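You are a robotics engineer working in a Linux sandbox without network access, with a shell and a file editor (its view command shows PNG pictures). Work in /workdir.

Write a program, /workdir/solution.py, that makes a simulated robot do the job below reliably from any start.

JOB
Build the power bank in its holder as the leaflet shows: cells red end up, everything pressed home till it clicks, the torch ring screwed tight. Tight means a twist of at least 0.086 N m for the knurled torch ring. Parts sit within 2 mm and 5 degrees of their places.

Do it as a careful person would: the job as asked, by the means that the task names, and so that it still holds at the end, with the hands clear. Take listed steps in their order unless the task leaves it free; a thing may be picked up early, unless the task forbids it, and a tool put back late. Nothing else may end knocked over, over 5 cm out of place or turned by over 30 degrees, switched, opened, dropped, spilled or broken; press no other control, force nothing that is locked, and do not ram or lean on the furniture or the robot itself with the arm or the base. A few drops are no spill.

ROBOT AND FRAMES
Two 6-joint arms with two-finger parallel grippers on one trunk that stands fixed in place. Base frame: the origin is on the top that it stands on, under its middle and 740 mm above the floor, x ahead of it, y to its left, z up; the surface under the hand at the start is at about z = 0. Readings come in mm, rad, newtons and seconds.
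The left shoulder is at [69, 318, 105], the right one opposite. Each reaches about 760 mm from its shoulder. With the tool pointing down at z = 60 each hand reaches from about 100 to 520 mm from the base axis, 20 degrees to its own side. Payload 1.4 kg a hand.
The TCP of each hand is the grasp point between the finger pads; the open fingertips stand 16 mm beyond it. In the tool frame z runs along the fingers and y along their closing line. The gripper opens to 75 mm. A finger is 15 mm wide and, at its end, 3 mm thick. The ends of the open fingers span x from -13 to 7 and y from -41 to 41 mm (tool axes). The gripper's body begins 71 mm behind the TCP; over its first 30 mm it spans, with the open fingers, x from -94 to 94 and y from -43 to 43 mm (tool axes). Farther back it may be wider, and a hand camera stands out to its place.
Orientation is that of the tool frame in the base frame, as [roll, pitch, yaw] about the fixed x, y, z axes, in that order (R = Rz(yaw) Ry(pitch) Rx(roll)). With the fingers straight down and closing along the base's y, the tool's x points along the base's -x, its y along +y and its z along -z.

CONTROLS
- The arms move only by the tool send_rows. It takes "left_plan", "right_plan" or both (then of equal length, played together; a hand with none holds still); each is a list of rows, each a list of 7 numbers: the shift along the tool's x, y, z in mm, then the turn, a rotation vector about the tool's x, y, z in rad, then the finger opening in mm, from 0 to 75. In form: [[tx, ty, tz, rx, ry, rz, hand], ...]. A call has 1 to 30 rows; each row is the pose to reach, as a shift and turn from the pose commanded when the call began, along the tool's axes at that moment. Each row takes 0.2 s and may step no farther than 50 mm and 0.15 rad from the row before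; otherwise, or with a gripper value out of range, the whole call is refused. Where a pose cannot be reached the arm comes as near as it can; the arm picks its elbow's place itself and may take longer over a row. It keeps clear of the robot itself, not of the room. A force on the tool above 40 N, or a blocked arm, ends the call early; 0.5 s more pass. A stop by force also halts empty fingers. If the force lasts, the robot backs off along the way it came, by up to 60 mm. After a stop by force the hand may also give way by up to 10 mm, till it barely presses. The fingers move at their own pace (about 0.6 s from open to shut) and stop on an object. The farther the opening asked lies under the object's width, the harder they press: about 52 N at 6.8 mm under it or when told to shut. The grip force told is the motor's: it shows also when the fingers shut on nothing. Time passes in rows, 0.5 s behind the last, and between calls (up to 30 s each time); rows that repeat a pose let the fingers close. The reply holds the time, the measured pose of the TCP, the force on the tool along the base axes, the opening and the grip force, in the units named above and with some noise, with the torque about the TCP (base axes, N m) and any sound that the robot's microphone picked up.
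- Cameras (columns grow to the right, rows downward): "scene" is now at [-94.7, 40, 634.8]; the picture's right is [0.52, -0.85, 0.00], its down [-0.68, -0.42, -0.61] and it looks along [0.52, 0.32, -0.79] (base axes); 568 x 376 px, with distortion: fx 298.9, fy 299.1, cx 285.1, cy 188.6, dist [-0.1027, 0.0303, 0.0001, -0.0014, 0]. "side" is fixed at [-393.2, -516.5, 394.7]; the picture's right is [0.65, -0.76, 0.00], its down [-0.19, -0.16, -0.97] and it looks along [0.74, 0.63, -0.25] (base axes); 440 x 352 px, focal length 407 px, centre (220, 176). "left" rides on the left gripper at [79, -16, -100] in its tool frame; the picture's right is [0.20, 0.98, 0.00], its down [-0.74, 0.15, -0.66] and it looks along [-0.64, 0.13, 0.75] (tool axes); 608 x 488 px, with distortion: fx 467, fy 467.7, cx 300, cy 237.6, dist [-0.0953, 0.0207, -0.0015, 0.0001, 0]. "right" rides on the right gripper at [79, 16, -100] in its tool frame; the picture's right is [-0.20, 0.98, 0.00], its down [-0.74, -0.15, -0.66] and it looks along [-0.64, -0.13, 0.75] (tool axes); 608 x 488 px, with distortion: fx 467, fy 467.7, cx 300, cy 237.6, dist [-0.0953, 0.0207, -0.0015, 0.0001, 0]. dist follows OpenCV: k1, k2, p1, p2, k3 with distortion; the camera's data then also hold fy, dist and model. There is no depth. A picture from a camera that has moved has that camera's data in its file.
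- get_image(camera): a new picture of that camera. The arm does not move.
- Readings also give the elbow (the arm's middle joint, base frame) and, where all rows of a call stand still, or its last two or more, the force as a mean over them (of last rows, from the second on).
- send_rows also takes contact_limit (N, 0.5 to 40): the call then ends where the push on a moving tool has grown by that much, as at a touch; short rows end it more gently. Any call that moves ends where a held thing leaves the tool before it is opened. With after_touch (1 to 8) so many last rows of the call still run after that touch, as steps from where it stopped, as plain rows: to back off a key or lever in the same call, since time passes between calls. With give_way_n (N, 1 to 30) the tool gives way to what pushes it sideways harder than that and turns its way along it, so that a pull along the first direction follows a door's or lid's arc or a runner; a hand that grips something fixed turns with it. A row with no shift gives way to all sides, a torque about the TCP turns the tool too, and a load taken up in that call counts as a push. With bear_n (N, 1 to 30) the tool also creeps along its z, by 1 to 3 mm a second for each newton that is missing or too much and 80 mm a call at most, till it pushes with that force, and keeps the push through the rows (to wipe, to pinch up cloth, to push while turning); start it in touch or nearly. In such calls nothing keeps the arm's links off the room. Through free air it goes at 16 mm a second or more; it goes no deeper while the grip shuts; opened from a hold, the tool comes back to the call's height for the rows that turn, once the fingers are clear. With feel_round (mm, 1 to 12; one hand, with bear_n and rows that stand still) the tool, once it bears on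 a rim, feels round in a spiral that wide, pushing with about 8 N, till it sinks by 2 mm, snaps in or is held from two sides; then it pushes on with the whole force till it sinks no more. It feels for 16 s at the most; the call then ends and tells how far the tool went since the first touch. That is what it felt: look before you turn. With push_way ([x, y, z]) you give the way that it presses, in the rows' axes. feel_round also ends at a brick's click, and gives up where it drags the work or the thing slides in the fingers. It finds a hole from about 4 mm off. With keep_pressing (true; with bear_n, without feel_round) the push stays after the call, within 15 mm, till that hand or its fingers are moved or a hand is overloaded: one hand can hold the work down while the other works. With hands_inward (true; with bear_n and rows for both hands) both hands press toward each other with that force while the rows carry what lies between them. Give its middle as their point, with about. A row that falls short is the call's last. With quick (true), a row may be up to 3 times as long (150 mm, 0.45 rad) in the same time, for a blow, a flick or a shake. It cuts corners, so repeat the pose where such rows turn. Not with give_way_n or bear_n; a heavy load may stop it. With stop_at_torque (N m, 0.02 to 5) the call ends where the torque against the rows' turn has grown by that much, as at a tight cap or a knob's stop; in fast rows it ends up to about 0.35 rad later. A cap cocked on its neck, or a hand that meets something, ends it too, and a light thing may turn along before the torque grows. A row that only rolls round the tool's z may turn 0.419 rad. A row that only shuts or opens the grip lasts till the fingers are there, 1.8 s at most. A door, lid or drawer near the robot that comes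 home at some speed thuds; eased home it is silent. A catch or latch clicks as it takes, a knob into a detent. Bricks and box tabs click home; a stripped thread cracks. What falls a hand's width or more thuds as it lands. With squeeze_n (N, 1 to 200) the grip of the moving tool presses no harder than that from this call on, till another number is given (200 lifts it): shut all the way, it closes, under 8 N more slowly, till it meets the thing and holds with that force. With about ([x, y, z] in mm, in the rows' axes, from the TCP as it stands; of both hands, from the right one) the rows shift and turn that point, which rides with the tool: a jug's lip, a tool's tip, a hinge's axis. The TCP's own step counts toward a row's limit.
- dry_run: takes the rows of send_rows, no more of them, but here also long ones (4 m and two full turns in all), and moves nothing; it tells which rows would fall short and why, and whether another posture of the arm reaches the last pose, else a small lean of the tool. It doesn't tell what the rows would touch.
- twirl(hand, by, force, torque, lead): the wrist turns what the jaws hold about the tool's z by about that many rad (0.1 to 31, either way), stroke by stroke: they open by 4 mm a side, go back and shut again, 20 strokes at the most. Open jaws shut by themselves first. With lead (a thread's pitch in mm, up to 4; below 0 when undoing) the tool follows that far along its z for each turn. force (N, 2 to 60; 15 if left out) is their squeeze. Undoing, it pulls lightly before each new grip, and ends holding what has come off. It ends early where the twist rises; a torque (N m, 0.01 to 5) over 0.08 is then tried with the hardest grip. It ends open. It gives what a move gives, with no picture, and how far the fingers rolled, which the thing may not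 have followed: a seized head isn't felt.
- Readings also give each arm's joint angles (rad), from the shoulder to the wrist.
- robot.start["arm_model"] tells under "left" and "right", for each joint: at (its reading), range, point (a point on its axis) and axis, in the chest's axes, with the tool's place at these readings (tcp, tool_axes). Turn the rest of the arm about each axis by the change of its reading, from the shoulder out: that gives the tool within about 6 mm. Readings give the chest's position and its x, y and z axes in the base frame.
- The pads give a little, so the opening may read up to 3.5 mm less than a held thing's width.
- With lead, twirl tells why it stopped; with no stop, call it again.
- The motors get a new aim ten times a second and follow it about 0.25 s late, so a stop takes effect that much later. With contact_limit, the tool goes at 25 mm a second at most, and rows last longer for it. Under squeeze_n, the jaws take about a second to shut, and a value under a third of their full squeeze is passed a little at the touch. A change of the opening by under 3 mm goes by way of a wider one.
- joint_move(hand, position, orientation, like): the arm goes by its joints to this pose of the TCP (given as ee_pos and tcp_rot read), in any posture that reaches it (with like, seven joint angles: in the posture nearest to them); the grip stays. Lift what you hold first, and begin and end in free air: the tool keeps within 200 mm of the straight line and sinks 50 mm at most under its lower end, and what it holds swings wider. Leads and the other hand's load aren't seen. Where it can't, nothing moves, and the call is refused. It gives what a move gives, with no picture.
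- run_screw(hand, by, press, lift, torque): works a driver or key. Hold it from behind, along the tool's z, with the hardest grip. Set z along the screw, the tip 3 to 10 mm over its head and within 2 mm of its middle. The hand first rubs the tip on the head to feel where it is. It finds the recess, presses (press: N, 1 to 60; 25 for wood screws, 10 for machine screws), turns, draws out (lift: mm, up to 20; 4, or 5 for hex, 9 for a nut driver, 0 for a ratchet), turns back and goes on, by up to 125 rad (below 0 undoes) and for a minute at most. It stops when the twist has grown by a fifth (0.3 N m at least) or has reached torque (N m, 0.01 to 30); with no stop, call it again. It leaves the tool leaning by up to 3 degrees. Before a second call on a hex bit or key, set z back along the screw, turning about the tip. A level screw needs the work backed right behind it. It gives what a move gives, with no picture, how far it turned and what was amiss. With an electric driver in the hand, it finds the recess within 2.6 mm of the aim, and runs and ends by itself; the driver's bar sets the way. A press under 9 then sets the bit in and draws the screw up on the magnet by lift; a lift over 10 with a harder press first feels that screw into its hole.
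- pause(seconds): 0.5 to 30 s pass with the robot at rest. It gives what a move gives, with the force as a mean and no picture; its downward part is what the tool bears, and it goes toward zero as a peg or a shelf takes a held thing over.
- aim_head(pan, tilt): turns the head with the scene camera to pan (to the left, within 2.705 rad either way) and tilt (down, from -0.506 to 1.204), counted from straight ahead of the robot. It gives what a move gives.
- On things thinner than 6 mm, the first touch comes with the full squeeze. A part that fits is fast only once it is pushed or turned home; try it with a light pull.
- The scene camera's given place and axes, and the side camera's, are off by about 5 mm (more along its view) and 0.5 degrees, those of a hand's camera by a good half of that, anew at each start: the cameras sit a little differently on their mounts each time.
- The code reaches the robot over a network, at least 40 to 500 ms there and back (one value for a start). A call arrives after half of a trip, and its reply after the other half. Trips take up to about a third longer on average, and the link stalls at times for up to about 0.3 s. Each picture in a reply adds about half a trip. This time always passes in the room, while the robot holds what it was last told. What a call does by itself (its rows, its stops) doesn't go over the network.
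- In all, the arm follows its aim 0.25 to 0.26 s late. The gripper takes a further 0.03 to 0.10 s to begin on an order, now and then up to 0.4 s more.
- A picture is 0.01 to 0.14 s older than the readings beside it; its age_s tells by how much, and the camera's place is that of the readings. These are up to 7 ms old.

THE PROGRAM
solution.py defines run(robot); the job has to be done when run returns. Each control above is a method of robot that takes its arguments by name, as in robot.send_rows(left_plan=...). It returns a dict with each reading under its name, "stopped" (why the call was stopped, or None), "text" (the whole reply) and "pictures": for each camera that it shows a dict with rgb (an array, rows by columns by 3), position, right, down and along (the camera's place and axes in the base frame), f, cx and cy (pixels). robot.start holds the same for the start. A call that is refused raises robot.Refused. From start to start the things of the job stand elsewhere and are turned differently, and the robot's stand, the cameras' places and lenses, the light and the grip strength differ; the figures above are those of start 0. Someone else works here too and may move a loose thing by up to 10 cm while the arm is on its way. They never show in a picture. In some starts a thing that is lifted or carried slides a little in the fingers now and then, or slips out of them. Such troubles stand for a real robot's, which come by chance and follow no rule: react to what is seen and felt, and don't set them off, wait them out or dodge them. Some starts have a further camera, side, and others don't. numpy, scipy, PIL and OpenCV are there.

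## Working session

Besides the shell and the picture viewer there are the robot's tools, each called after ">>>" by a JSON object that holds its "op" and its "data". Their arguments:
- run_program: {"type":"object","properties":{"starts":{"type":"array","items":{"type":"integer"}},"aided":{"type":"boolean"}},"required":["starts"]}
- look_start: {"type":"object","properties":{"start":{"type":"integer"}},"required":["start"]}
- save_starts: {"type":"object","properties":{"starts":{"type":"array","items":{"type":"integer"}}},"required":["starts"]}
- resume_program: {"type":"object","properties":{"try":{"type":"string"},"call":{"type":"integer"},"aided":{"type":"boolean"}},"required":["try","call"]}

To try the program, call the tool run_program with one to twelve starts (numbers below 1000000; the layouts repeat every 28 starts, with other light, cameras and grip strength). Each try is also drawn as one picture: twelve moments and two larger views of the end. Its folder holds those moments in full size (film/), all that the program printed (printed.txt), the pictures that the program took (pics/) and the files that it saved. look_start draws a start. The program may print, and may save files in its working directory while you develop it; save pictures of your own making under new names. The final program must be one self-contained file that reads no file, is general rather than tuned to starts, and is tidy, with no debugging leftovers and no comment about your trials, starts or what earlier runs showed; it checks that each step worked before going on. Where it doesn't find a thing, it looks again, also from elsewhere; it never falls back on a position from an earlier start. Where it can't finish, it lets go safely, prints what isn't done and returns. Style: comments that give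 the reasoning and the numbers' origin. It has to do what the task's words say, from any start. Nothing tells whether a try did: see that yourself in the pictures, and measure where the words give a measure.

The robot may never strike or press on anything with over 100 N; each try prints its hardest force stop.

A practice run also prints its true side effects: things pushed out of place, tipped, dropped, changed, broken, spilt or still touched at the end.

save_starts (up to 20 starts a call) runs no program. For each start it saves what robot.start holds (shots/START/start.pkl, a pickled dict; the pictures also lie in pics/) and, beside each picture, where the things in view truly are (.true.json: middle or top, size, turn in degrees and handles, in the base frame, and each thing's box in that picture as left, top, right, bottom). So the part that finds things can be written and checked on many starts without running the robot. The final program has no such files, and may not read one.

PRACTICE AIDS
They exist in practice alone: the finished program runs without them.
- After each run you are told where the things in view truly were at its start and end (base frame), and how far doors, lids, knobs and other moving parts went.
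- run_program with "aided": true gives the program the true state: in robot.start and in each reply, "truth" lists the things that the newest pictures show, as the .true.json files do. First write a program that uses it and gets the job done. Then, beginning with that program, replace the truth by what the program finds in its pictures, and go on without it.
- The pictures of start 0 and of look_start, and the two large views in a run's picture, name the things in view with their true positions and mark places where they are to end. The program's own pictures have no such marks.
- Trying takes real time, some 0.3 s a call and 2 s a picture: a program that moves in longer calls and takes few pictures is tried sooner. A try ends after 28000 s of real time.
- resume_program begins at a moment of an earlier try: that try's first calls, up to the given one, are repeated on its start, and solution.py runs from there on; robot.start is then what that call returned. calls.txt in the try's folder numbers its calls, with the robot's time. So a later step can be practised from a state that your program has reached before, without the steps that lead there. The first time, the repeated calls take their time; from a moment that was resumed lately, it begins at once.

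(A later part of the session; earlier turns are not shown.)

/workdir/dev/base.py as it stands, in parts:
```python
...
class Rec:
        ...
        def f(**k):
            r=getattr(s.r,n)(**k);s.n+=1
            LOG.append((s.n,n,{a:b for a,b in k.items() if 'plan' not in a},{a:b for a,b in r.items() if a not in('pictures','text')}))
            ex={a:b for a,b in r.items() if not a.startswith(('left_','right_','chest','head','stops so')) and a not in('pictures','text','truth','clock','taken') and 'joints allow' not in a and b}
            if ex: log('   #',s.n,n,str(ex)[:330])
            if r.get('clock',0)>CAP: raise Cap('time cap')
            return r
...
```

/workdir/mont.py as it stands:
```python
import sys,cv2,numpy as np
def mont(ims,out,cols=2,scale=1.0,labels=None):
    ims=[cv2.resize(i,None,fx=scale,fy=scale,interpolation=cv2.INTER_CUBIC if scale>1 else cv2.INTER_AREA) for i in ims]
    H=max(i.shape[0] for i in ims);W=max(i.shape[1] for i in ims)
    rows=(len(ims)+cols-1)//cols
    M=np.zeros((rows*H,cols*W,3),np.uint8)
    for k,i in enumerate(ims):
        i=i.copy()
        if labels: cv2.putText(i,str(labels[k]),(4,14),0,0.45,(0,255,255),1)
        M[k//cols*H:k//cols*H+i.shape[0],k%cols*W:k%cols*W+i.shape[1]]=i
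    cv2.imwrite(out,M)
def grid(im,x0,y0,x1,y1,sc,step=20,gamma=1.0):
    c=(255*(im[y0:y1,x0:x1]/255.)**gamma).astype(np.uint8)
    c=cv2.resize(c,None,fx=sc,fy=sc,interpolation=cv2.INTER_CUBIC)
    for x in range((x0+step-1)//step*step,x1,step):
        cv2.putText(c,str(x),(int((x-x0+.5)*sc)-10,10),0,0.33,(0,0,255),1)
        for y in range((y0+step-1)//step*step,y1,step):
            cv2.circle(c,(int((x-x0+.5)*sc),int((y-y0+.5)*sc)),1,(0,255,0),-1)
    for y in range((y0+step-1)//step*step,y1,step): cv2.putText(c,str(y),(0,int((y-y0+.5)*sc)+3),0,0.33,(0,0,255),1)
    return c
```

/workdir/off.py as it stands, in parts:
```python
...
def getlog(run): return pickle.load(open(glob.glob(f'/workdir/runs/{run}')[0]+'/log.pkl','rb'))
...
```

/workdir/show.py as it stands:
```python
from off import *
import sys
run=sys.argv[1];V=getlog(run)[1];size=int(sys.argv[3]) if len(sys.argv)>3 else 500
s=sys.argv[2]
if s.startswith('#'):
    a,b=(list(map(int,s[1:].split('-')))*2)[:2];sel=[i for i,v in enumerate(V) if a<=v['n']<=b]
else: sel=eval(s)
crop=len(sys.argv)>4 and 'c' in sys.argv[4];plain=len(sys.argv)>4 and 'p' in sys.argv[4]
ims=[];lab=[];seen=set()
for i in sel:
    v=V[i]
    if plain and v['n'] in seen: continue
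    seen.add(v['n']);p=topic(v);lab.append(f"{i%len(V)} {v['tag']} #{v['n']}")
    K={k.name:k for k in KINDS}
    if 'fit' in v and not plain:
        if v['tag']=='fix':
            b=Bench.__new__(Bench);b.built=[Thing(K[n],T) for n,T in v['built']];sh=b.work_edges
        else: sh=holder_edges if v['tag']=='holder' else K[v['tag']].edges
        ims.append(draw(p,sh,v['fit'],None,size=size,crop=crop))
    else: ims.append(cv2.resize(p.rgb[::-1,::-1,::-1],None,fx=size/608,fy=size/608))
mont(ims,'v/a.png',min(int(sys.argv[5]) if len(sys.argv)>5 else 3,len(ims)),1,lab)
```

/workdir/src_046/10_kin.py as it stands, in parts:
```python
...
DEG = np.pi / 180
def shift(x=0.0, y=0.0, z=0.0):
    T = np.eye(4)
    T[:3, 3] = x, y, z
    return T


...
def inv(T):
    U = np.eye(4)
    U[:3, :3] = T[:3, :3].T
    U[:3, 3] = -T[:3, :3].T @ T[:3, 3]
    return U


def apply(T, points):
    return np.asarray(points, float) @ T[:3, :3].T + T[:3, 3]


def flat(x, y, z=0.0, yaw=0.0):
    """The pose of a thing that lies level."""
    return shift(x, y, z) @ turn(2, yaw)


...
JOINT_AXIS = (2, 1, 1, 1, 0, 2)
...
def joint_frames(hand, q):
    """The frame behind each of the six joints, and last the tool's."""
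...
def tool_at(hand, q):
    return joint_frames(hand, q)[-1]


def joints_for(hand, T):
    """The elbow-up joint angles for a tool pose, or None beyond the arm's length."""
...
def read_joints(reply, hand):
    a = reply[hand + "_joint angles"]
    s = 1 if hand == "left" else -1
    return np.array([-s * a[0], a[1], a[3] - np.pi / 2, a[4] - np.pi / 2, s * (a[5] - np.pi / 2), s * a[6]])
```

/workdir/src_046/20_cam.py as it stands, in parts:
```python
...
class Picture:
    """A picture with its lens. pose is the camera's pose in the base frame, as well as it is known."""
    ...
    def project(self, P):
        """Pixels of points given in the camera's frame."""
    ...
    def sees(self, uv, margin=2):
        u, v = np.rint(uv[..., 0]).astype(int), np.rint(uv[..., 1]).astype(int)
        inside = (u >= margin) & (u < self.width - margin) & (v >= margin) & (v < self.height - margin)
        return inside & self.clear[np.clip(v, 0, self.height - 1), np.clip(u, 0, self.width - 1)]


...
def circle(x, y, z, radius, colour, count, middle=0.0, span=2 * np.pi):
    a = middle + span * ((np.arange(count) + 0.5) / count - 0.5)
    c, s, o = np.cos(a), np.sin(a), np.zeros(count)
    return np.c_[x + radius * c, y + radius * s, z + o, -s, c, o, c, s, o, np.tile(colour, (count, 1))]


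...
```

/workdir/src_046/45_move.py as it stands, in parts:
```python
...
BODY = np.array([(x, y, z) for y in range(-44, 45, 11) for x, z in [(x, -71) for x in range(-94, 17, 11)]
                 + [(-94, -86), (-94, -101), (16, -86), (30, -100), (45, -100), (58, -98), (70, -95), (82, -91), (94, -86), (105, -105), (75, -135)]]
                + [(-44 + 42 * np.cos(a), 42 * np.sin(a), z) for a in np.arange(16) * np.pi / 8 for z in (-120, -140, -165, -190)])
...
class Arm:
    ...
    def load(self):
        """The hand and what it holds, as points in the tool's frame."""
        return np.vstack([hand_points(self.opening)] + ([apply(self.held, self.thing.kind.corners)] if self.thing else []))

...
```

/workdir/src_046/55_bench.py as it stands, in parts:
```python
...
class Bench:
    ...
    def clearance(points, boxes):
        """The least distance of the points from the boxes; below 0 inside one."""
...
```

View /workdir/v/a.png

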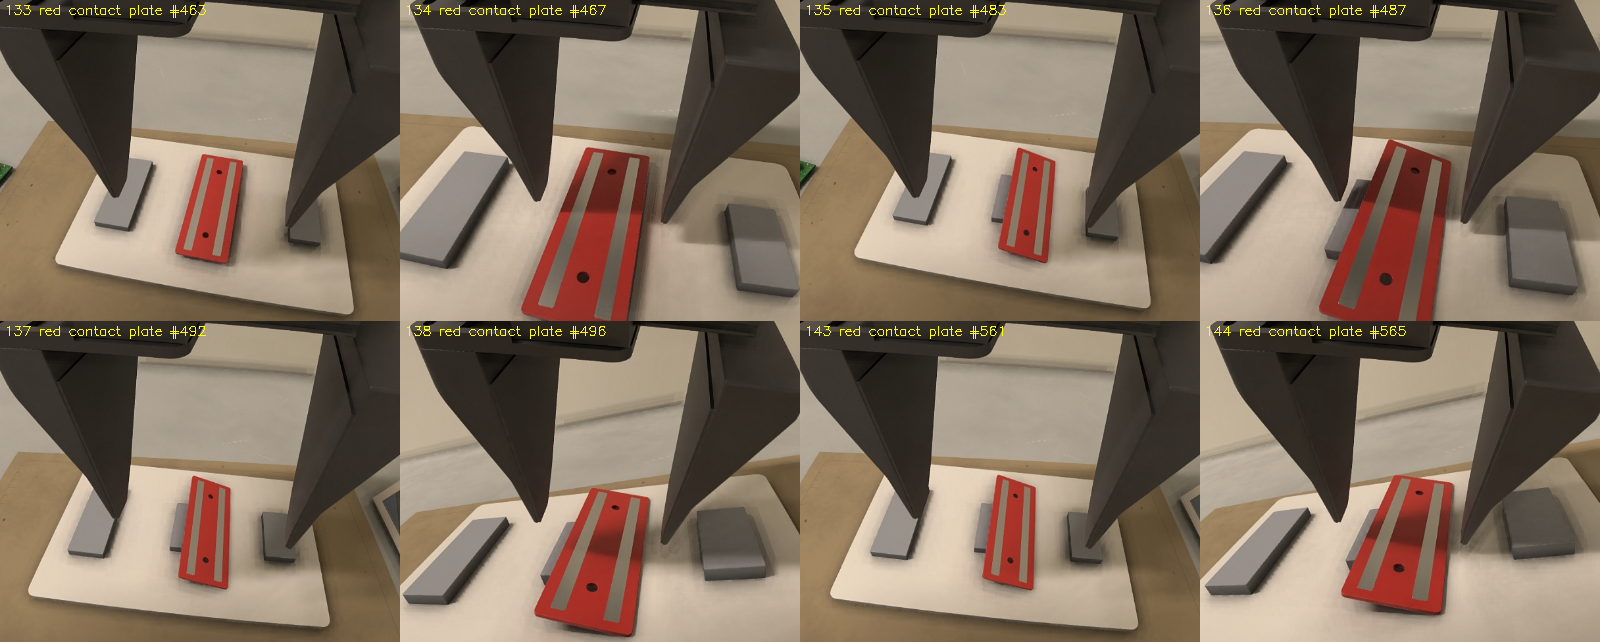

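```bash
cd /workdir && cat > t31.py <<'E'
from off import *
L,V=getlog('046_start97')
for l in L:
    r=l[3]
    if 643<l[0]<835 and l[1]=='send_rows': print(l[0],r['left_ee_pos'],r['left_grip_width'],read_joints(r,'left')/DEG, (r['follow'][0]-r['follow'][1])/DEG if 'follow' in r else '',r['left_ft_force'])
print([(i,v['tag'],v['n']) for i,v in enumerate(V) if v['n']>643][:6])
for run in ['046_start97','046_start99']:
  L,V=getlog(run)
  v=[v for v in V if v['hand']=='left'][-1];print(run,v['q']/DEG,(joints_for('left',v['pose']@inv(v['mount']))-v['q'])/DEG)
E
python t31.py; sed -n '/=== reflector/,/=== torch/p' runs/046_start99/log.txt | grep -v dry_run | cut -c1-160 | head -14; grep dry_run runs/046_start97/log.txt | tail -2 | cut -c1-330; ls -d runs/*start13 runs/*start41 runs/*start69; for d in runs/*start13 runs/*start41; do echo $d; sed -n '/=== reflector/,/=== torch/p' $d/log.txt | grep "grip\|TROUBLE\|rake\|hardest" | cut -c1-150 | head -6; done; grep -n "^ROBOT" -B2 -A3 src/5*.py
```

```text
680 [153.2, 212.7, 138.8] 74.4 [-28.82 -30.42  33.19  -7.9   -0.39  43.6 ] [-0.87  0.44 -0.22  0.31  0.43  0.94] [0.5, 1.4, -1.5]
719 [159.1, 225.8, 143.2] 74.4 [-18.51 -38.22  35.48  -6.29   0.3   64.69] [-0.17  0.33  0.16 -0.11  0.01  0.01] [0.2, -0.3, 0.6]
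724 [156.1, 312.6, 39.4] 74.4 [ 28.3   -1.32  46.71 -20.61  -8.18  14.09]  [-3.6, -1.8, 10.3]
726 [182.4, 326.3, 137.7] 74.4 [ 27.39 -24.58  31.41  -7.49  -7.49  14.9 ] [ 0.34 -0.53  0.07  0.14 -0.03 -0.19] [-1.2, -1.1, -1.1]
763 [153.2, 210.4, 138.0] 74.4 [-29.91 -30.42  33.3   -8.3    0.01  44.69] [-0.46  0.08 -0.19  0.9   0.09  0.53] [1.1, -0.4, 1.8]
806 [182.2, 258.1, 141.0] 74.4 [ -1.6  -34.78  34.79  -6.98   0.13  61.71] [-0.13  0.18  0.13  0.15 -0.17 -0.32] [1.8, -1.4, 2.1]
814 [155.5, 320.9, 59.1] 74.4 [ 40.39   5.79  42.01 -12.82 -12.19  14.9 ]  [-4.1, -4.5, 20.8]
816 [156.7, 317.4, 85.1] 74.4 [ 39.02   0.29  39.37  -6.92 -12.31  15.93]  [-1.3, 0.9, -3.8]
820 [156.5, 317.8, 85.2] 74.4 [ 39.08   0.17  39.37  -6.92 -12.31  15.93]  [0.0, 0.6, -2.6]
824 [156.6, 317.8, 85.2] 74.4 [ 39.08   0.17  39.32  -6.92 -12.31  15.93]  [0.3, 0.4, -2.3]
829 [199.8, 323.6, 140.0] 74.4 [ 32.6  -18.22  29.18  -6.52 -13.68  21.77] [ 0.81  0.6   0.56 -0.12 -0.38 -0.53] [-4.2, 0.2, -2.6]
[(197, 'reflector', 681), (198, 'reflector', 720), (199, 'reflector', 764), (200, 'reflector', 807), (201, 'reflector', 868), (202, 'reflector', 945)]
046_start97 [-29.77 -30.42  33.3   -7.58   0.04  45.61] [ 3.28  1.74 -0.15  1.11 -0.01 -4.74]
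046_start99 [ 33.04   6.33   9.59 -12.65   2.03  81.4 ] [ 3.06 -3.1   2.61 -2.86 -1.95 -0.24]
=== reflector t 1017.3 call 674
 inspect True [142.36 337.19  -0.59  -0.56   0.57  -0.01] moved [-0.31  1.36 -1.66] things 4
 make way reflector
 inspect True [142.81 337.53  -0.38   0.27  -0.11   0.  ] moved [0.45 0.34 0.21] things 4
 grip 4.6 left [-6.4   0.    7.36  0.   20.    0.  ] 36.0 q [ 36.    -3.1   49.45 -23.54  -4.27  15.4 ]
 close 0.8 64 [-0.06  0.54  0.45  0.02  0.75 -0.02]
  down [-0.2  -0.09  5.35]
 table -0.04326885964791316 0.030183733915503552
 lined 0 [0.38 0.35 0.15]
 at [0.73 0.19 0.23 0.02 0.13 0.16]
 held 0.94 49 [ 0.42  0.06 -0.   -0.    0.03 -0.  ] 18.0
 held 0.9 47 [-0.02  0.01 -0.    0.01  0.03 -0.  ] 18.0
  down [-0.26 -0.3   0.33]
  down [-0.17 -0.57  3.05]
   # 2249 dry_run {'left hand would fall short': "row 10, 11, 12, 13, 14, 15, 16, 17, 18, 19 (row 10: the arm would meet the robot's body; short by 17.0 mm and 0.0 rad; no clear posture reaches the last pose from here; it does with the tool turned by [-0.244, 0.07, -0.035] rad about the base axes)"}
   # 2250 dry_run {'left hand would fall short': "row 9, 10, 11, 12, 13, 14, 15, 16, 17, 18 (row 9: the arm would meet the robot's body; short by 23.0 mm and 0.0 rad; another posture of the arm reaches the last pose)"}
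runs/007_start13
runs/036_start13
runs/037_start13
runs/038_start13
runs/039_start13
runs/040_start13
runs/040_start41
runs/041_start41
runs/042_start41
runs/043_start41
runs/007_start13
runs/036_start13
runs/037_start13
runs/038_start13
TROUBLE the reflector cannot be gripped where it lies [('persist', 2218), ('put_in', 2114), ('fetch', 1932), ('make_way', 1896)]
TROUBLE the reflector cannot be gripped where it lies [('persist', 2218), ('put_in', 2114), ('fetch', 1932), ('make_way', 1896)]
    grip = self.fetch(kind, goals)
    grip = self.take(thing, goals)
runs/039_start13
runs/040_start13
runs/040_start41
runs/041_start41
TROUBLE the reflector cannot be gripped where it lies [('persist', 2234), ('put_in', 2134), ('fetch', 1945), ('make_way', 1909)]
TROUBLE the reflector cannot be gripped where it lies [('persist', 2234), ('put_in', 2134), ('fetch', 1945), ('make_way', 1909)]
TROUBLE the reflector cannot be gripped where it lies [('persist', 2234), ('put_in', 2134), ('fetch', 1945), ('make_way', 1909)]
TROUBLE the reflector cannot be gripped where it lies [('persist', 2234), ('put_in', 2134), ('fetch', 1945), ('make_way', 1909)]
TROUBLE the reflector cannot be gripped where it lies [('persist', 2234), ('put_in', 2134), ('fetch', 1945), ('make_way', 1909)]
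runs/042_start41
 grip 6.3 left [-1.96  0.    5.48  0.   30.    0.  ] 36.0 q [ 32.71   3.46  50.04 -26.6   -5.11   9.08]
TROUBLE the arm was stopped: left hand out of reach, approached as far as the arm can [('persist', 2256), ('cycle', 2341), ('fetch', 1967), ('make_way
TROUBLE the arm was stopped: left hand out of reach, approached as far as the arm can [('persist', 2254), ('recover', 1848), ('rise', 942), ('follow',
 grip 12.3 left [-1.96  0.    5.48  0.   30.    0.  ] 36.0 q [ 32.47   3.59  49.95 -26.61  -5.22   8.95]
TROUBLE the arm was stopped: left hand out of reach, approached as far as the arm can [('persist', 2256), ('cycle', 2341), ('fetch', 1967), ('make_way
 grip 15.2 left [ -1.96 -20.5    5.48   0.    30.     0.  ] 75.0 q [ 27.05   4.28  49.13 -26.97  -7.94  14.37]
runs/043_start41
 grip 0.1 left [ 0.   0.  58.5  0.   0.   0. ] 34.0 q [ 46.46  -4.38  29.23 -27.54  -1.05  36.19]
 grip 6.0 left [ -1.96 -20.5    5.48   0.    30.     0.  ] 75.0 q [ 27.06   4.16  49.16 -26.98  -8.01  14.34]
 grip 1.3 left [0.  0.  4.5 0.  0.  0. ] 36.0 q [ 52.48  -0.42  38.72 -41.18  -0.32  36.67]
src/55_bench.py-5-# ----------------------------------------------------------------------------
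src/55_bench.py-6-# The robot's fixed parts as boxes (pose and size; round if as long as wide): the head's post, which leans back, and the arms' pedestals.
src/55_bench.py:7:ROBOT = [(shift(5, 0), (115, 115, 50)), (shift(10, 0) @ turn(1, -0.2), (70, 70, 700)),
src/55_bench.py-8-         *[(shift(*base[:2]), (90, 90, 85)) for base in ARM_BASE.values()]]
src/55_bench.py-9-
src/55_bench.py-10-ls: cannot access 'runs/*start69': No such file or directory
sed: can't read runs/007_start13/log.txt: No such file or directory
```

View /workdir/runs/046_start97/film.png

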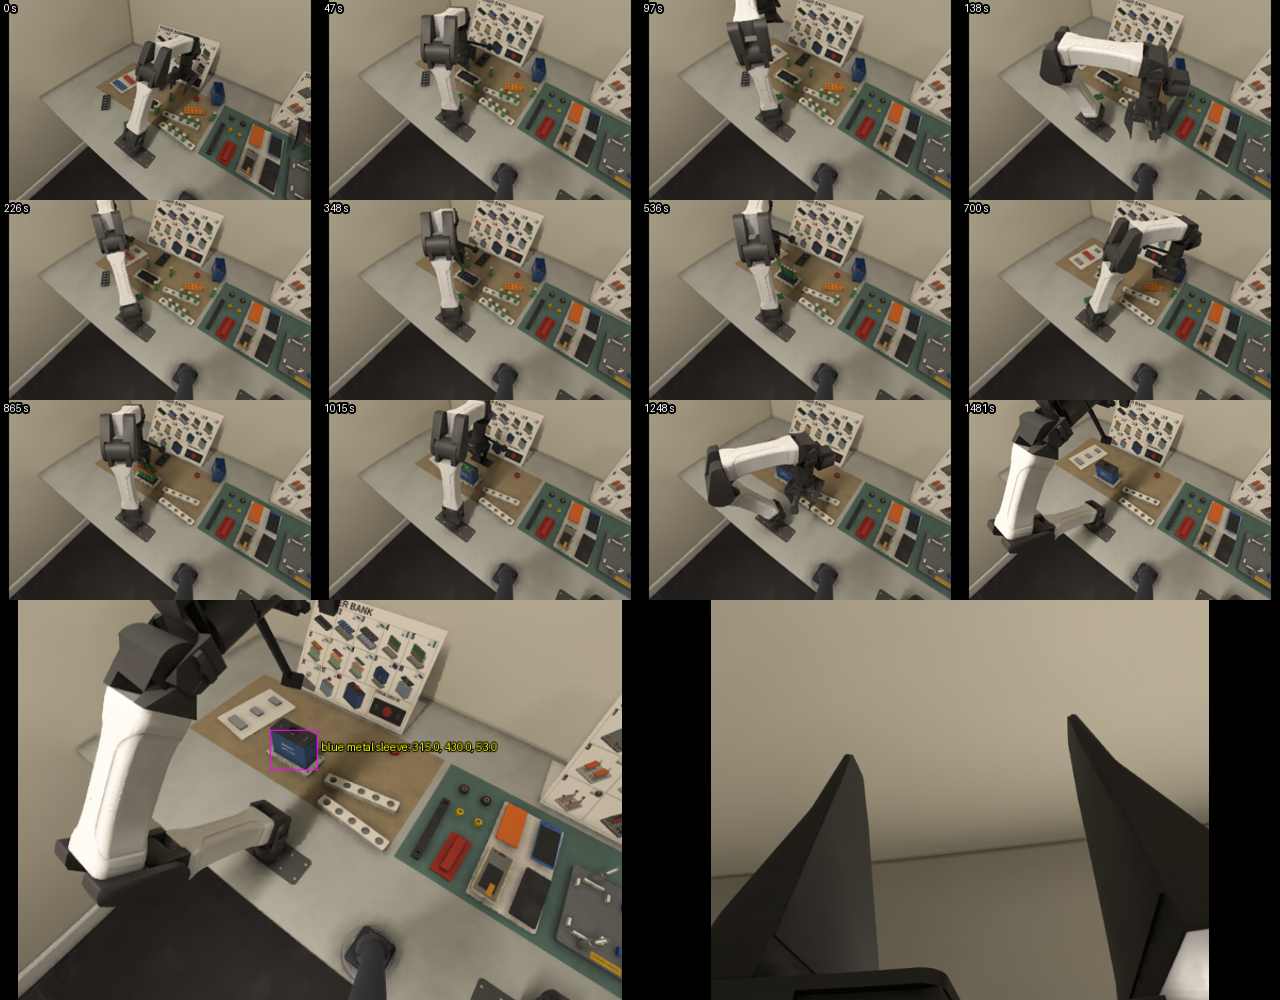

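```bash
cd /workdir && cat > t31.py <<'E'
from off import *
L,V=getlog('046_start97')
for l in L:
    r=l[3]
    if l[0] in (724,814):
        F=np.array(r['left_ft_force']);t=np.array(r['left_wrist_torque'])*1000;p=np.array(r['left_ee_pos'])+np.cross(F,t)/(F@F)
        q=read_joints(r,'left');T=tool_at('left',q)
        print(l[0],F,t,p,[ (p+F/F[2]*(z-p[2])).round() for z in (0,50,100,150)],[apply(inv(T),p+F/F[2]*(z-p[2])).round() for z in (0,50,100,150)])
        print([f[:3,3].round() for f in joint_frames('left',q)])
        P=apply(T,BODY);print(P[np.argsort(P[:,2])[:10]].round(), Bench.clearance(P,[(flat(315,430,0,np.pi/2),(117,54,106))]))
E
python t31.py; python show.py 046_start97 "[197,198,200,201]" 500 p 4; ls runs/046_start97 runs/046_start97/film; ls runs/046_start97/pics | tail -5; ls runs/046_start97/pics | wc -l
```

```text
724 [-3.6 -1.8 10.3] [-150.  360.   10.] [125.63 300.26  26.59] [array([135., 305.,   0.]), array([117., 296.,  50.]), array([100., 287., 100.]), array([ 82., 279., 150.])] [array([ 1., 10., 44.]), array([40., 15.,  7.]), array([ 79.,  20., -30.]), array([117.,  25., -67.])]
[array([ 60., 300., 105.]), array([ 78., 309., 105.]), array([ 72., 307., 369.]), array([261., 408., 237.]), array([234., 394., 169.]), array([234., 394., 169.]), array([156., 313.,  39.])]
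[[207. 426.  61.]
 [215. 418.  61.]
 [223. 410.  61.]
 [230. 402.  62.]
 [238. 394.  62.]
 [246. 386.  62.]
 [254. 379.  62.]
 [261. 371.  63.]
 [269. 363.  63.]
 [200. 419.  66.]] 10.137878889485762
814 [-4.1 -4.5 20.8] [-550.  740.   20.] [122.54 296.72  47.37] [array([132., 307.,   0.]), array([122., 296.,  50.]), array([112., 285., 100.]), array([102., 275., 150.])] [array([-16.,  15.,  62.]), array([26., 17., 30.]), array([67., 19., -2.]), array([109.,  21., -33.])]
[array([ 60., 300., 105.]), array([ 75., 313., 105.]), array([ 96., 330., 368.]), array([255., 466., 226.]), array([222., 438., 166.]), array([222., 438., 166.]), array([156., 321.,  59.])]
[[178. 445.  59.]
 [187. 439.  59.]
 [197. 434.  59.]
 [206. 428.  59.]
 [216. 422.  60.]
 [225. 417.  60.]
 [235. 411.  60.]
 [244. 406.  60.]
 [254. 400.  60.]
 [173. 437.  65.]] 25.78704657186148
runs/046_start97:
calls.txt
film
film.png
log.pkl
log.txt
pics
printed.txt
solution.py
things.pkl

runs/046_start97/film:
00_0s.png
01_47s.png
02_97s.png
03_138s.png
04_226s.png
05_348s.png
06_536s.png
07_700s.png
08_865s.png
09_1015s.png
10_1248s.png
11_1481s.png
822_left.png
865_left.json
865_left.png
926_left.json
926_left.png
324
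```

View /workdir/v/a.png

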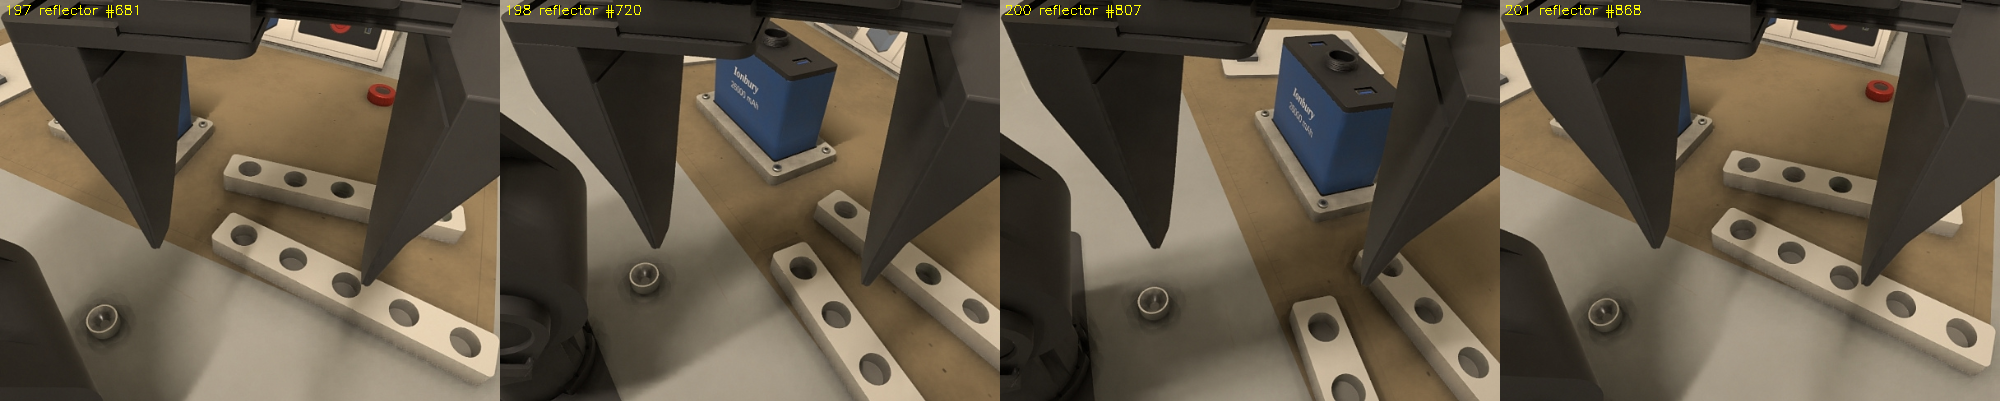

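```bash
cd /workdir && cat > t31.py <<'E'
from off import *
L,V=getlog('046_start97')
G={724:[ 28.13,3.53,49.76,-27.13,-8.36,14.31],814:[40.2,13.98,46.38,-24.72,-12.41,15]}
for l in L:
    r=l[3]
    if l[0] in (724,814):
        F=np.array(r['left_ft_force']);t=np.array(r['left_wrist_torque'])
        q=read_joints(r,'left');T=tool_at('left',q)
        g=shift(z=14)@tool_at('left',np.array(G[l[0]])*DEG);qg=joints_for('left',g)
        print(g[:3,3],T[:3,3],(q-qg)/DEG,(q-qg)*Arm.STIFFNESS)
        fr=joint_frames('left',q)
        print('ext torque',np.array([f[:3,a]@(t+np.cross((T[:3,3]-f[:3,3])/1000,F)) for f,a in zip(fr,JOINT_AXIS)]))
        qt=q+np.array([3.28,1.74,-.15,1.11,0,-4.74])*DEG;P=apply(tool_at('left',qt),BODY);c=[Bench.clearance([p],[(flat(315,430,0,np.pi/2),(117,54,99))]) for p in P];i=np.argsort(c)[:3];print(np.array(c)[i],BODY[i],P[i])
        print({k:v for k,v in r.items() if not k.startswith(('left_','right_','chest'))})
E
python t31.py
```

```text
[154.14 310.71  28.07] [156.02 312.78  39.27] [ 0.17 -2.58 -1.43  2.63  0.18 -0.22] [ 0.27 -4.05 -2.25  0.46  0.03 -0.04]
ext torque [-0.12 -0.07  0.92  2.6  -0.21  0.04]
[16.2  20.92 23.79] [[ -94.  -44. -101.]
 [ -94.  -44.  -86.]
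 [ -94.  -33. -101.]] [[271.8  378.31  86.2 ]
 [267.08 372.9   73.03]
 [264.21 386.25  85.65]]
{'stopped': None, 'clock': 1065.8, "left joints allow a turn about the tool's z of": [0.175, -0.524], 'the left forearm leant on something, up to 19 N': '', 'head pan, tilt': [0.63, 0.981]}
[156.1  319.86  26.53] [155.87 320.94  58.97] [ 0.19 -5.67 -3.23  8.24  0.22 -0.1 ] [ 0.3  -8.9  -5.08  1.44  0.04 -0.02]
ext torque [-0.33 -0.19  1.95  5.45 -0.71  0.21]
[32.51 36.8  41.1 ] [[ -94.  -44. -101.]
 [ -94.  -44.  -86.]
 [ -94.  -44.  -71.]] [[255.49 420.96  81.65]
 [251.2  412.48  70.05]
 [246.9  404.    58.44]]
{'stopped': None, 'clock': 1104.4, "left joints allow a turn about the tool's z of": [0.349, -0.698], 'the left forearm leant on something, up to 39 N': '', 'head pan, tilt': [0.63, 0.981], 'hardest press of base, trunk or arm so far': '39 N'}
```

```bash
cd /workdir && cat > t31.py <<'E'
from off import *
ims=[]
for n,cam in [(0,'side'),(0,'scene'),(13,'scene'),(6,'scene'),(23,'scene'),(6,'side'),(13,'side'),(2,'side')]:
    try: s=pickle.load(open(f'shots/{n}/start.pkl','rb'));p=Picture(s['pictures'][cam])
    except Exception as e: print(n,cam,e);continue
    for h in ('left','right'):
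        q=read_joints(s,h);fr=joint_frames(h,q)
        c=p.project(apply(inv(p.pose),[fr[4][:3,3]]))[0]
        if not p.sees(c[None],10)[0]: continue
        sc=6 if cam=='side' else 3
        im=cv2.resize(p.rgb[:,:,::-1],None,fx=sc,fy=sc,interpolation=cv2.INTER_CUBIC);im=cv2.convertScaleAbs(im,alpha=1.6)
        for pts,col in ((apply(fr[4],[(d,0,0) for d in range(0,141,20)]),(0,0,255)),(apply(fr[6],BODY),(0,255,0)),([fr[3][:3,3]],(255,0,0))):
            for u in p.project(apply(inv(p.pose),pts)): cv2.circle(im,tuple(((u+.5)*sc).astype(int).tolist()),2,col,-1)
        ims.append(cv2.getRectSubPix(im,(500,600),(float(c[0]*sc),float(c[1]*sc+60))))
print(len(ims));ims=ims[:6];ims+=[ims[0]*0]*(6-len(ims))
cv2.imwrite('v/a.png',np.vstack([np.hstack(ims[:3]),np.hstack(ims[3:])]))
E
python t31.py; grep -l "leant on" runs/*/printed.txt runs/*/log.txt runs/*/calls.txt; cat > t32.py <<'E'
from off import *
import glob
for run in sorted(glob.glob('runs/04*')):
    try: L,V=getlog(run[5:])
    except Exception: continue
    o=[(l[0],k) for l in L for k in l[3] if 'leant' in k or 'struck' in k or 'hit' in k or (l[3][k]=='' if isinstance(l[3][k],str) else False) and 'reach' not in k and l[1]!='dry_run']
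    if o: print(run,o[:6])
E
python t32.py
```

```text
14
runs/040_start13 [(4, 'taken'), (8, 'taken'), (10, 'taken'), (13, 'taken'), (16, 'taken'), (19, 'taken')]
runs/040_start15 [(4, 'taken'), (8, 'taken'), (10, 'taken'), (13, 'taken'), (16, 'taken'), (19, 'taken')]
runs/040_start41 [(4, 'taken'), (8, 'taken'), (10, 'taken'), (13, 'taken'), (16, 'taken'), (19, 'taken')]
runs/041_start26 [(4, 'taken'), (8, 'taken'), (10, 'taken'), (13, 'taken'), (16, 'taken'), (19, 'taken')]
runs/041_start41 [(4, 'taken'), (8, 'taken'), (10, 'taken'), (13, 'taken'), (16, 'taken'), (19, 'taken')]
runs/041_start5 [(4, 'taken'), (8, 'taken'), (10, 'taken'), (13, 'taken'), (16, 'taken'), (19, 'taken')]
runs/042_start14 [(4, 'taken'), (8, 'taken'), (10, 'taken'), (13, 'taken'), (16, 'taken'), (19, 'taken')]
runs/042_start19 [(4, 'taken'), (8, 'taken'), (10, 'taken'), (13, 'taken'), (16, 'taken'), (19, 'taken')]
runs/042_start26 [(4, 'taken'), (8, 'taken'), (10, 'taken'), (13, 'taken'), (16, 'taken'), (19, 'taken')]
runs/042_start4 [(4, 'taken'), (8, 'taken'), (10, 'taken'), (13, 'taken'), (16, 'taken'), (19, 'taken')]
runs/042_start41 [(4, 'taken'), (8, 'taken'), (10, 'taken'), (13, 'taken'), (16, 'taken'), (19, 'taken')]
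runs/042_start5 [(4, 'taken'), (8, 'taken'), (10, 'taken'), (13, 'taken'), (16, 'taken'), (19, 'taken')]
runs/043_start14 [(4, 'taken'), (8, 'taken'), (10, 'taken'), (13, 'taken'), (16, 'taken'), (19, 'taken')]
runs/043_start18 [(4, 'taken'), (8, 'taken'), (10, 'taken'), (13, 'taken'), (16, 'taken'), (19, 'taken')]
runs/043_start19 [(4, 'taken'), (8, 'taken'), (10, 'taken'), (13, 'taken'), (16, 'taken'), (19, 'taken')]
runs/043_start2 [(4, 'taken'), (8, 'taken'), (10, 'taken'), (14, 'taken'), (17, 'taken'), (20, 'taken')]
runs/043_start20 [(4, 'taken'), (8, 'taken'), (10, 'taken'), (13, 'taken'), (16, 'taken'), (19, 'taken')]
runs/043_start21 [(4, 'taken'), (8, 'taken'), (10, 'taken'), (13, 'taken'), (16, 'taken'), (19, 'taken')]
runs/043_start26 [(4, 'taken'), (8, 'taken'), (10, 'taken'), (13, 'taken'), (16, 'taken'), (19, 'taken')]
runs/043_start4 [(4, 'taken'), (8, 'taken'), (10, 'taken'), (13, 'taken'), (16, 'taken'), (19, 'taken')]
runs/043_start41 [(4, 'taken'), (8, 'taken'), (10, 'taken'), (13, 'taken'), (16, 'taken'), (19, 'taken')]
runs/044_start57 [(4, 'taken'), (8, 'taken'), (10, 'taken'), (13, 'taken'), (16, 'taken'), (19, 'taken')]
runs/044_start58 [(4, 'taken'), (8, 'taken'), (10, 'taken'), (13, 'taken'), (16, 'taken'), (19, 'taken')]
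runs/044_start64 [(4, 'taken'), (8, 'taken'), (10, 'taken'), (14, 'taken'), (17, 'taken'), (20, 'taken')]
runs/044_start67 [(4, 'taken'), (8, 'taken'), (10, 'taken'), (13, 'taken'), (16, 'taken'), (19, 'taken')]
runs/044_start70 [(4, 'taken'), (8, 'taken'), (10, 'taken'), (13, 'taken'), (16, 'taken'), (19, 'taken')]
runs/044_start73 [(4, 'taken'), (8, 'taken'), (10, 'taken'), (13, 'taken'), (16, 'taken'), (19, 'taken')]
runs/044_start74 [(4, 'taken'), (8, 'taken'), (10, 'taken'), (13, 'taken'), (16, 'taken'), (19, 'taken')]
runs/044_start76 [(4, 'taken'), (8, 'taken'), (10, 'taken'), (13, 'taken'), (16, 'taken'), (19, 'taken')]
runs/044_start77 [(4, 'taken'), (8, 'taken'), (10, 'taken'), (13, 'taken'), (16, 'taken'), (19, 'taken')]
runs/044_start78 [(4, 'taken'), (8, 'taken'), (10, 'taken'), (13, 'taken'), (16, 'taken'), (19, 'taken')]
runs/044_start79 [(4, 'taken'), (8, 'taken'), (10, 'taken'), (13, 'taken'), (17, 'taken'), (20, 'taken')]
runs/044_start83 [(4, 'taken'), (8, 'taken'), (10, 'taken'), (13, 'taken'), (16, 'taken'), (19, 'taken')]
runs/045_start23 [(4, 'taken'), (8, 'taken'), (10, 'taken'), (13, 'taken'), (17, 'taken'), (20, 'taken')]
runs/045_start58 [(4, 'taken'), (8, 'taken'), (10, 'taken'), (13, 'taken'), (16, 'taken'), (19, 'taken')]
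runs/045_start64 [(4, 'taken'), (8, 'taken'), (10, 'taken'), (14, 'taken'), (17, 'taken'), (20, 'taken')]
runs/045_start76 [(4, 'taken'), (8, 'taken'), (10, 'taken'), (13, 'taken'), (16, 'taken'), (19, 'taken')]
runs/045_start79 [(4, 'taken'), (8, 'taken'), (10, 'taken'), (13, 'taken'), (17, 'taken'), (20, 'taken')]
runs/046_start100 [(4, 'taken'), (8, 'taken'), (10, 'taken'), (14, 'taken'), (18, 'taken'), (21, 'taken')]
runs/046_start84 [(4, 'taken'), (8, 'taken'), (10, 'taken'), (13, 'taken'), (16, 'taken'), (19, 'taken')]
runs/046_start87 [(4, 'taken'), (8, 'taken'), (10, 'taken'), (13, 'taken'), (16, 'taken'), (19, 'taken')]
runs/046_start88 [(4, 'taken'), (8, 'taken'), (10, 'taken'), (13, 'taken'), (16, 'taken'), (19, 'taken')]
runs/046_start89 [(4, 'taken'), (8, 'taken'), (10, 'taken'), (13, 'taken'), (16, 'taken'), (19, 'taken')]
runs/046_start90 [(4, 'taken'), (8, 'taken'), (10, 'taken'), (13, 'taken'), (16, 'taken'), (19, 'taken')]
runs/046_start91 [(4, 'taken'), (8, 'taken'), (10, 'taken'), (13, 'taken'), (16, 'taken'), (19, 'taken')]
runs/046_start93 [(4, 'taken'), (8, 'taken'), (10, 'taken'), (13, 'taken'), (16, 'taken'), (19, 'taken')]
runs/046_start94 [(4, 'taken'), (8, 'taken'), (10, 'taken'), (13, 'taken'), (16, 'taken'), (19, 'taken')]
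runs/046_start96 [(4, 'taken'), (8, 'taken'), (10, 'taken'), (13, 'taken'), (16, 'taken'), (19, 'taken')]
runs/046_start97 [(4, 'taken'), (8, 'taken'), (10, 'taken'), (13, 'taken'), (16, 'taken'), (19, 'taken')]
runs/046_start99 [(4, 'taken'), (8, 'taken'), (10, 'taken'), (13, 'taken'), (17, 'taken'), (20, 'taken')]
```

View /workdir/v/a.png

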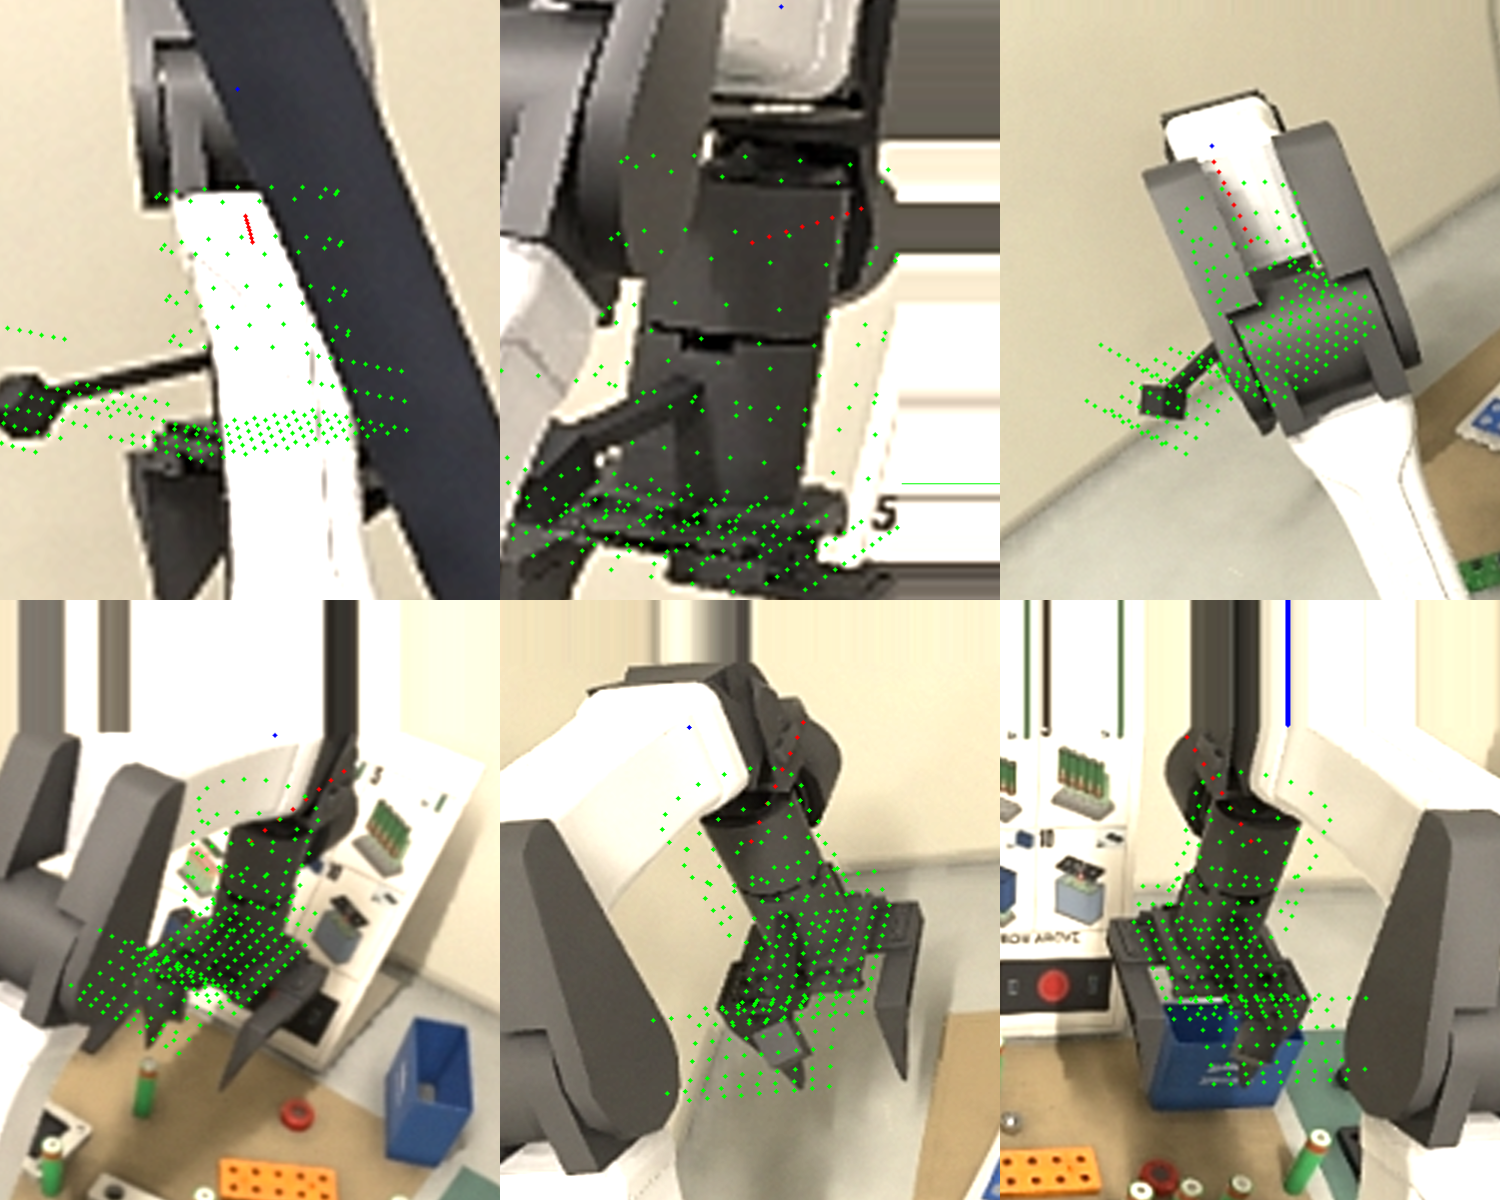

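```bash
cd /workdir && sed -i "s/and 'reach' not in k/and 'reach' not in k and k!='taken'/" t32.py && python t32.py; sed -n '/=== torch/,$p' runs/046_start96/log.txt | grep -v "lined\|MISSED" | cut -c1-110 | head -24; grep " grip " runs/046_start96/log.txt | tail -4; for s in 046_start96 044_start67 044_start57 044_start76 045_start79 045_start64 046_start84 046_start88 046_start89 046_start90 046_start91 046_start93 046_start99; do echo $s $(sed -n '/=== torch/,$p' runs/$s/log.txt | grep " grip " | tail -1 | cut -c1-62) $(grep "measure cover" runs/$s/log.txt | tail -1| cut -c15-60) $(grep "measure reflector" runs/$s/log.txt | tail -1| cut -c19-42) $(grep "measure torch" runs/$s/log.txt | head -1| cut -c20-45); done; cat > t31.py <<'E'
from off import *
L,V=getlog('046_start96')
print([(i,v['tag'][:3],v['n']) for i,v in enumerate(V)][-125:-95])
E
python t31.py
```

```text
runs/046_start97 [(724, 'the left forearm leant on something, up to 19 N'), (726, 'the left forearm leant on something, up to 16 N'), (814, 'the left forearm leant on something, up to 39 N'), (816, 'the left forearm leant on something, up to 35 N')]
=== torch ring t 1115.7 call 649
 inspect True [461.26 236.62  -3.09  -1.18   1.17  -1.81] moved [ 2.14 -1.88  1.51] things 3
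 grip 1.2 left [0.  0.  3.5 0.  0.  0. ] 48.0 q [ -7.84  42.84 -19.99 -23.11  -3.19  -1.13]
 close 0.92 66 [-1.96  0.09  0.1   0.79  0.5  -0.05]
 at [-1.11  0.43  0.5   0.19 -0.2  -0.09]
 held 0.93 54 [ 1.55  0.16 -0.31  0.41 -0.35 -0.01] 31.0
 held 0.86 48 [-0.77 -0.28  1.17 -0.75  0.31 -0.  ] 31.0
 fix 0.76 96 [-1.03 -0.16 -1.42  0.41  0.46 -0.18] sd [0.09 0.11 0.13]
 held 0.95 53 [-0.03  0.06  0.2   0.23 -0.33 -0.  ] 31.0
 fix 0.73 88 [-0.42  0.2   0.14  0.11  0.06 -0.11] sd [0.1  0.1  0.12]
 entered [-0.44 -0.34  1.06  0.38 -0.27  0.22] False
 held 0.96 54 [ 0.12  0.04 -0.26  0.12  0.14 -0.  ] 31.0
 fix 0.75 91 [ 0.52 -0.22 -0.16 -0.03  0.04  0.09] sd [0.11 0.1  0.12]
 entered [ 0.07 -0.02  0.67  0.07  0.42 -0.21] False
 held 0.96 54 [-0.1  -0.01  0.16 -0.   -0.02  0.  ] 31.0
 fix 0.76 95 [-0.56  0.28 -0.23  0.06  0.13 -0.07] sd [0.08 0.1  0.11]
 entered [-0.9  -0.18  1.24  0.18 -0.01  0.04] False
 held 0.95 53 [-0.01 -0.05 -0.03 -0.23  0.24  0.  ] 31.0
 fix 0.74 87 [ 0.78  0.02  0.12 -0.04  0.03  0.18] sd [0.11 0.1  0.13]
 entered [-0.09  0.01  0.81  0.18  0.58  0.26] False
 held 0.96 54 [ 0.07 -0.01 -0.15 -0.12  0.01  0.  ] 31.0
 fix 0.74 93 [-1.08  0.   -0.1   0.    0.15 -0.22] sd [0.08 0.1  0.12]
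 entered [ 0.23 -0.53  0.8  -0.52 -0.05  0.61] False
 held 0.96 54 [ 0.01  0.01 -0.01 -0.05  0.09  0.  ] 30.9
 grip 1.2 left [0.  0.  3.5 0.  0.  0. ] 48.0 q [ -7.84  42.84 -19.99 -23.11  -3.19  -1.13]
 grip 1.4 left [0.  0.  3.5 0.  0.  0. ] 48.0 q [ 27.85 -16.66  53.38 -37.06  -2.68  58.07]
 grip 1.4 left [0.  0.  3.5 0.  0.  0. ] 48.0 q [ 27.36 -16.91  53.46 -37.06  -2.18  58.58]
 grip 1.4 left [0.  0.  3.5 0.  0.  0. ] 48.0 q [ 27.55 -16.73  53.4  -37.14  -2.25  58.52]
046_start96 grip 1.4 left [0. 0. 3.5 0. 0. 0. ] 48.0 q [ 27.55 -16.73 0.92 [-0.03 -0.43 0.02 0.23 0.23 0.06] [] 0.94 [-0.01 -0.06 0.02 0.89 [ 0.62 -0.31 -0.23
044_start67 grip 1.4 left [0. 0. 3.5 0. 0. 0. ] 48.0 q [ 26.91 -20.86 0.95 [-0.07 -1.03 0.21 0.09 0.27 0.11] [] 1.0 [-0.08 -0.28 0.05 0.9 [-0.79 -0.33 1. 0
044_start57 grip 1.6 right [ 1.48 0. 4.28 0. -10. 0. ] 48 0.92 [-0.36 0.28 0.26 0.31 0.16 -0.09] [] 1.0 [ 0.4 -0.03 0.05 0.93 [-0.06 -0.08 -0.09
044_start76 grip 3.8 right [0. 0. 3.5 0. 0. 0. ] 48.0 q [ 22.52 29.6 0.9 [-0.71 -0.05 0.2 0.23 0.16 -0.16] [] 1.0 [ 0.91 0.1 0.05 0.93 [-0.69 -0.38 0.76
045_start79 grip 3.0 left [ 3.88 0. 5.1 0. -20. 0. ] 48. 0.89 [-2.41 -0.08 0.23 -0.44 0.61 0.08] [] 1.0 [ 0.83 0.23 0.04 0.9 [ 0.44 -0.1 -0.29 0
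045_start64 grip 1.7 left [0. 0. 3.5 0. 0. 0. ] 48.0 q [ -0.24 47.43 0.82 [-0.55 -0.69 1.02 0.1 0.09 -0.11] [] 0.94 [-0.18 0. 0.02 0.94 [-0.12 0.08 -0.47 -
046_start84 grip 1.4 left [ 1.48 0. 4.28 0. -10. 0. ] 48. 0.89 [-0.12 -0.43 -0.34 -0.16 0.3 -0.16] [] 0.97 [ 0.57 -0.22 0.04 0.93 [-0.24 0.37 0.37
046_start88 grip 1.4 left [ 1.48 0. 4.28 0. -10. 0. ] 48. 0.86 [-1.06 -0.44 0.94 -0.12 0.08 -0.01] [] 0.94 [-0.21 -0.36 0.02 0.89 [-0.04 0.79 -0.41 -
046_start89 grip 2.3 left [-3.32 0. 4.65 0. 10. 0. ] 48.0 q [ 0.84 [-0.77 -0.79 0.68 -0.42 0.36 -0.28] [] 1.0 [ 0.07 -0.35 0.04 0.94 [ 1.02 0.19 -1.06
046_start90 grip 1.5 right [ 1.48 0. 4.28 0. -10. 0. ] 48 0.93 [-0.62 0.27 0.73 0.41 0.24 0.04] [] 1.0 [ 0.16 0.47 0.05 0.92 [ 0.26 0.2 -0.47 -
046_start91 grip 1.4 left [ 1.48 0. 4.28 0. -10. 0. ] 48. 0.89 [-0.09 -0.93 -0.27 -0.12 0.37 -0.03] [] 0.88 [-0.02 -0.13 0.02 0.9 [-0.23 0.4 0.44 0
046_start93 grip 2.4 left [ 1.48 0. 4.28 0. -10. 0. ] 48. 0.93 [-0.19 -0.69 0.15 -0.18 0.45 -0.12] [] 0.97 [ 1.1 -0.06 0. 0.9 [-0.18 0.26 0.01 0
046_start99 grip 1.5 left [ 1.48 0. 4.28 0. -10. 0. ] 48. 0.88 [-0.8 0.41 1.07 -0.78 -0.01 -0.12] [] 1.0 [ 0.09 0.75 0.04 0.96 [-0.02 -0.16 -0.06 -
[(198, 'ref', 641), (199, 'fix', 641), (200, 'fix', 649), (201, 'ref', 649), (202, 'tor', 653), (203, 'tor', 657), (204, 'tor', 662), (205, 'tor', 665), (206, 'fix', 665), (207, 'tor', 668), (208, 'fix', 668), (209, 'tor', 674), (210, 'fix', 674), (211, 'tor', 681), (212, 'fix', 681), (213, 'tor', 686), (214, 'fix', 686), (215, 'tor', 693), (216, 'fix', 693), (217, 'tor', 699), (218, 'fix', 699), (219, 'tor', 704), (220, 'fix', 704), (221, 'tor', 711), (222, 'fix', 711), (223, 'tor', 716), (224, 'fix', 716), (225, 'tor', 722), (226, 'fix', 722), (227, 'tor', 728)]
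```

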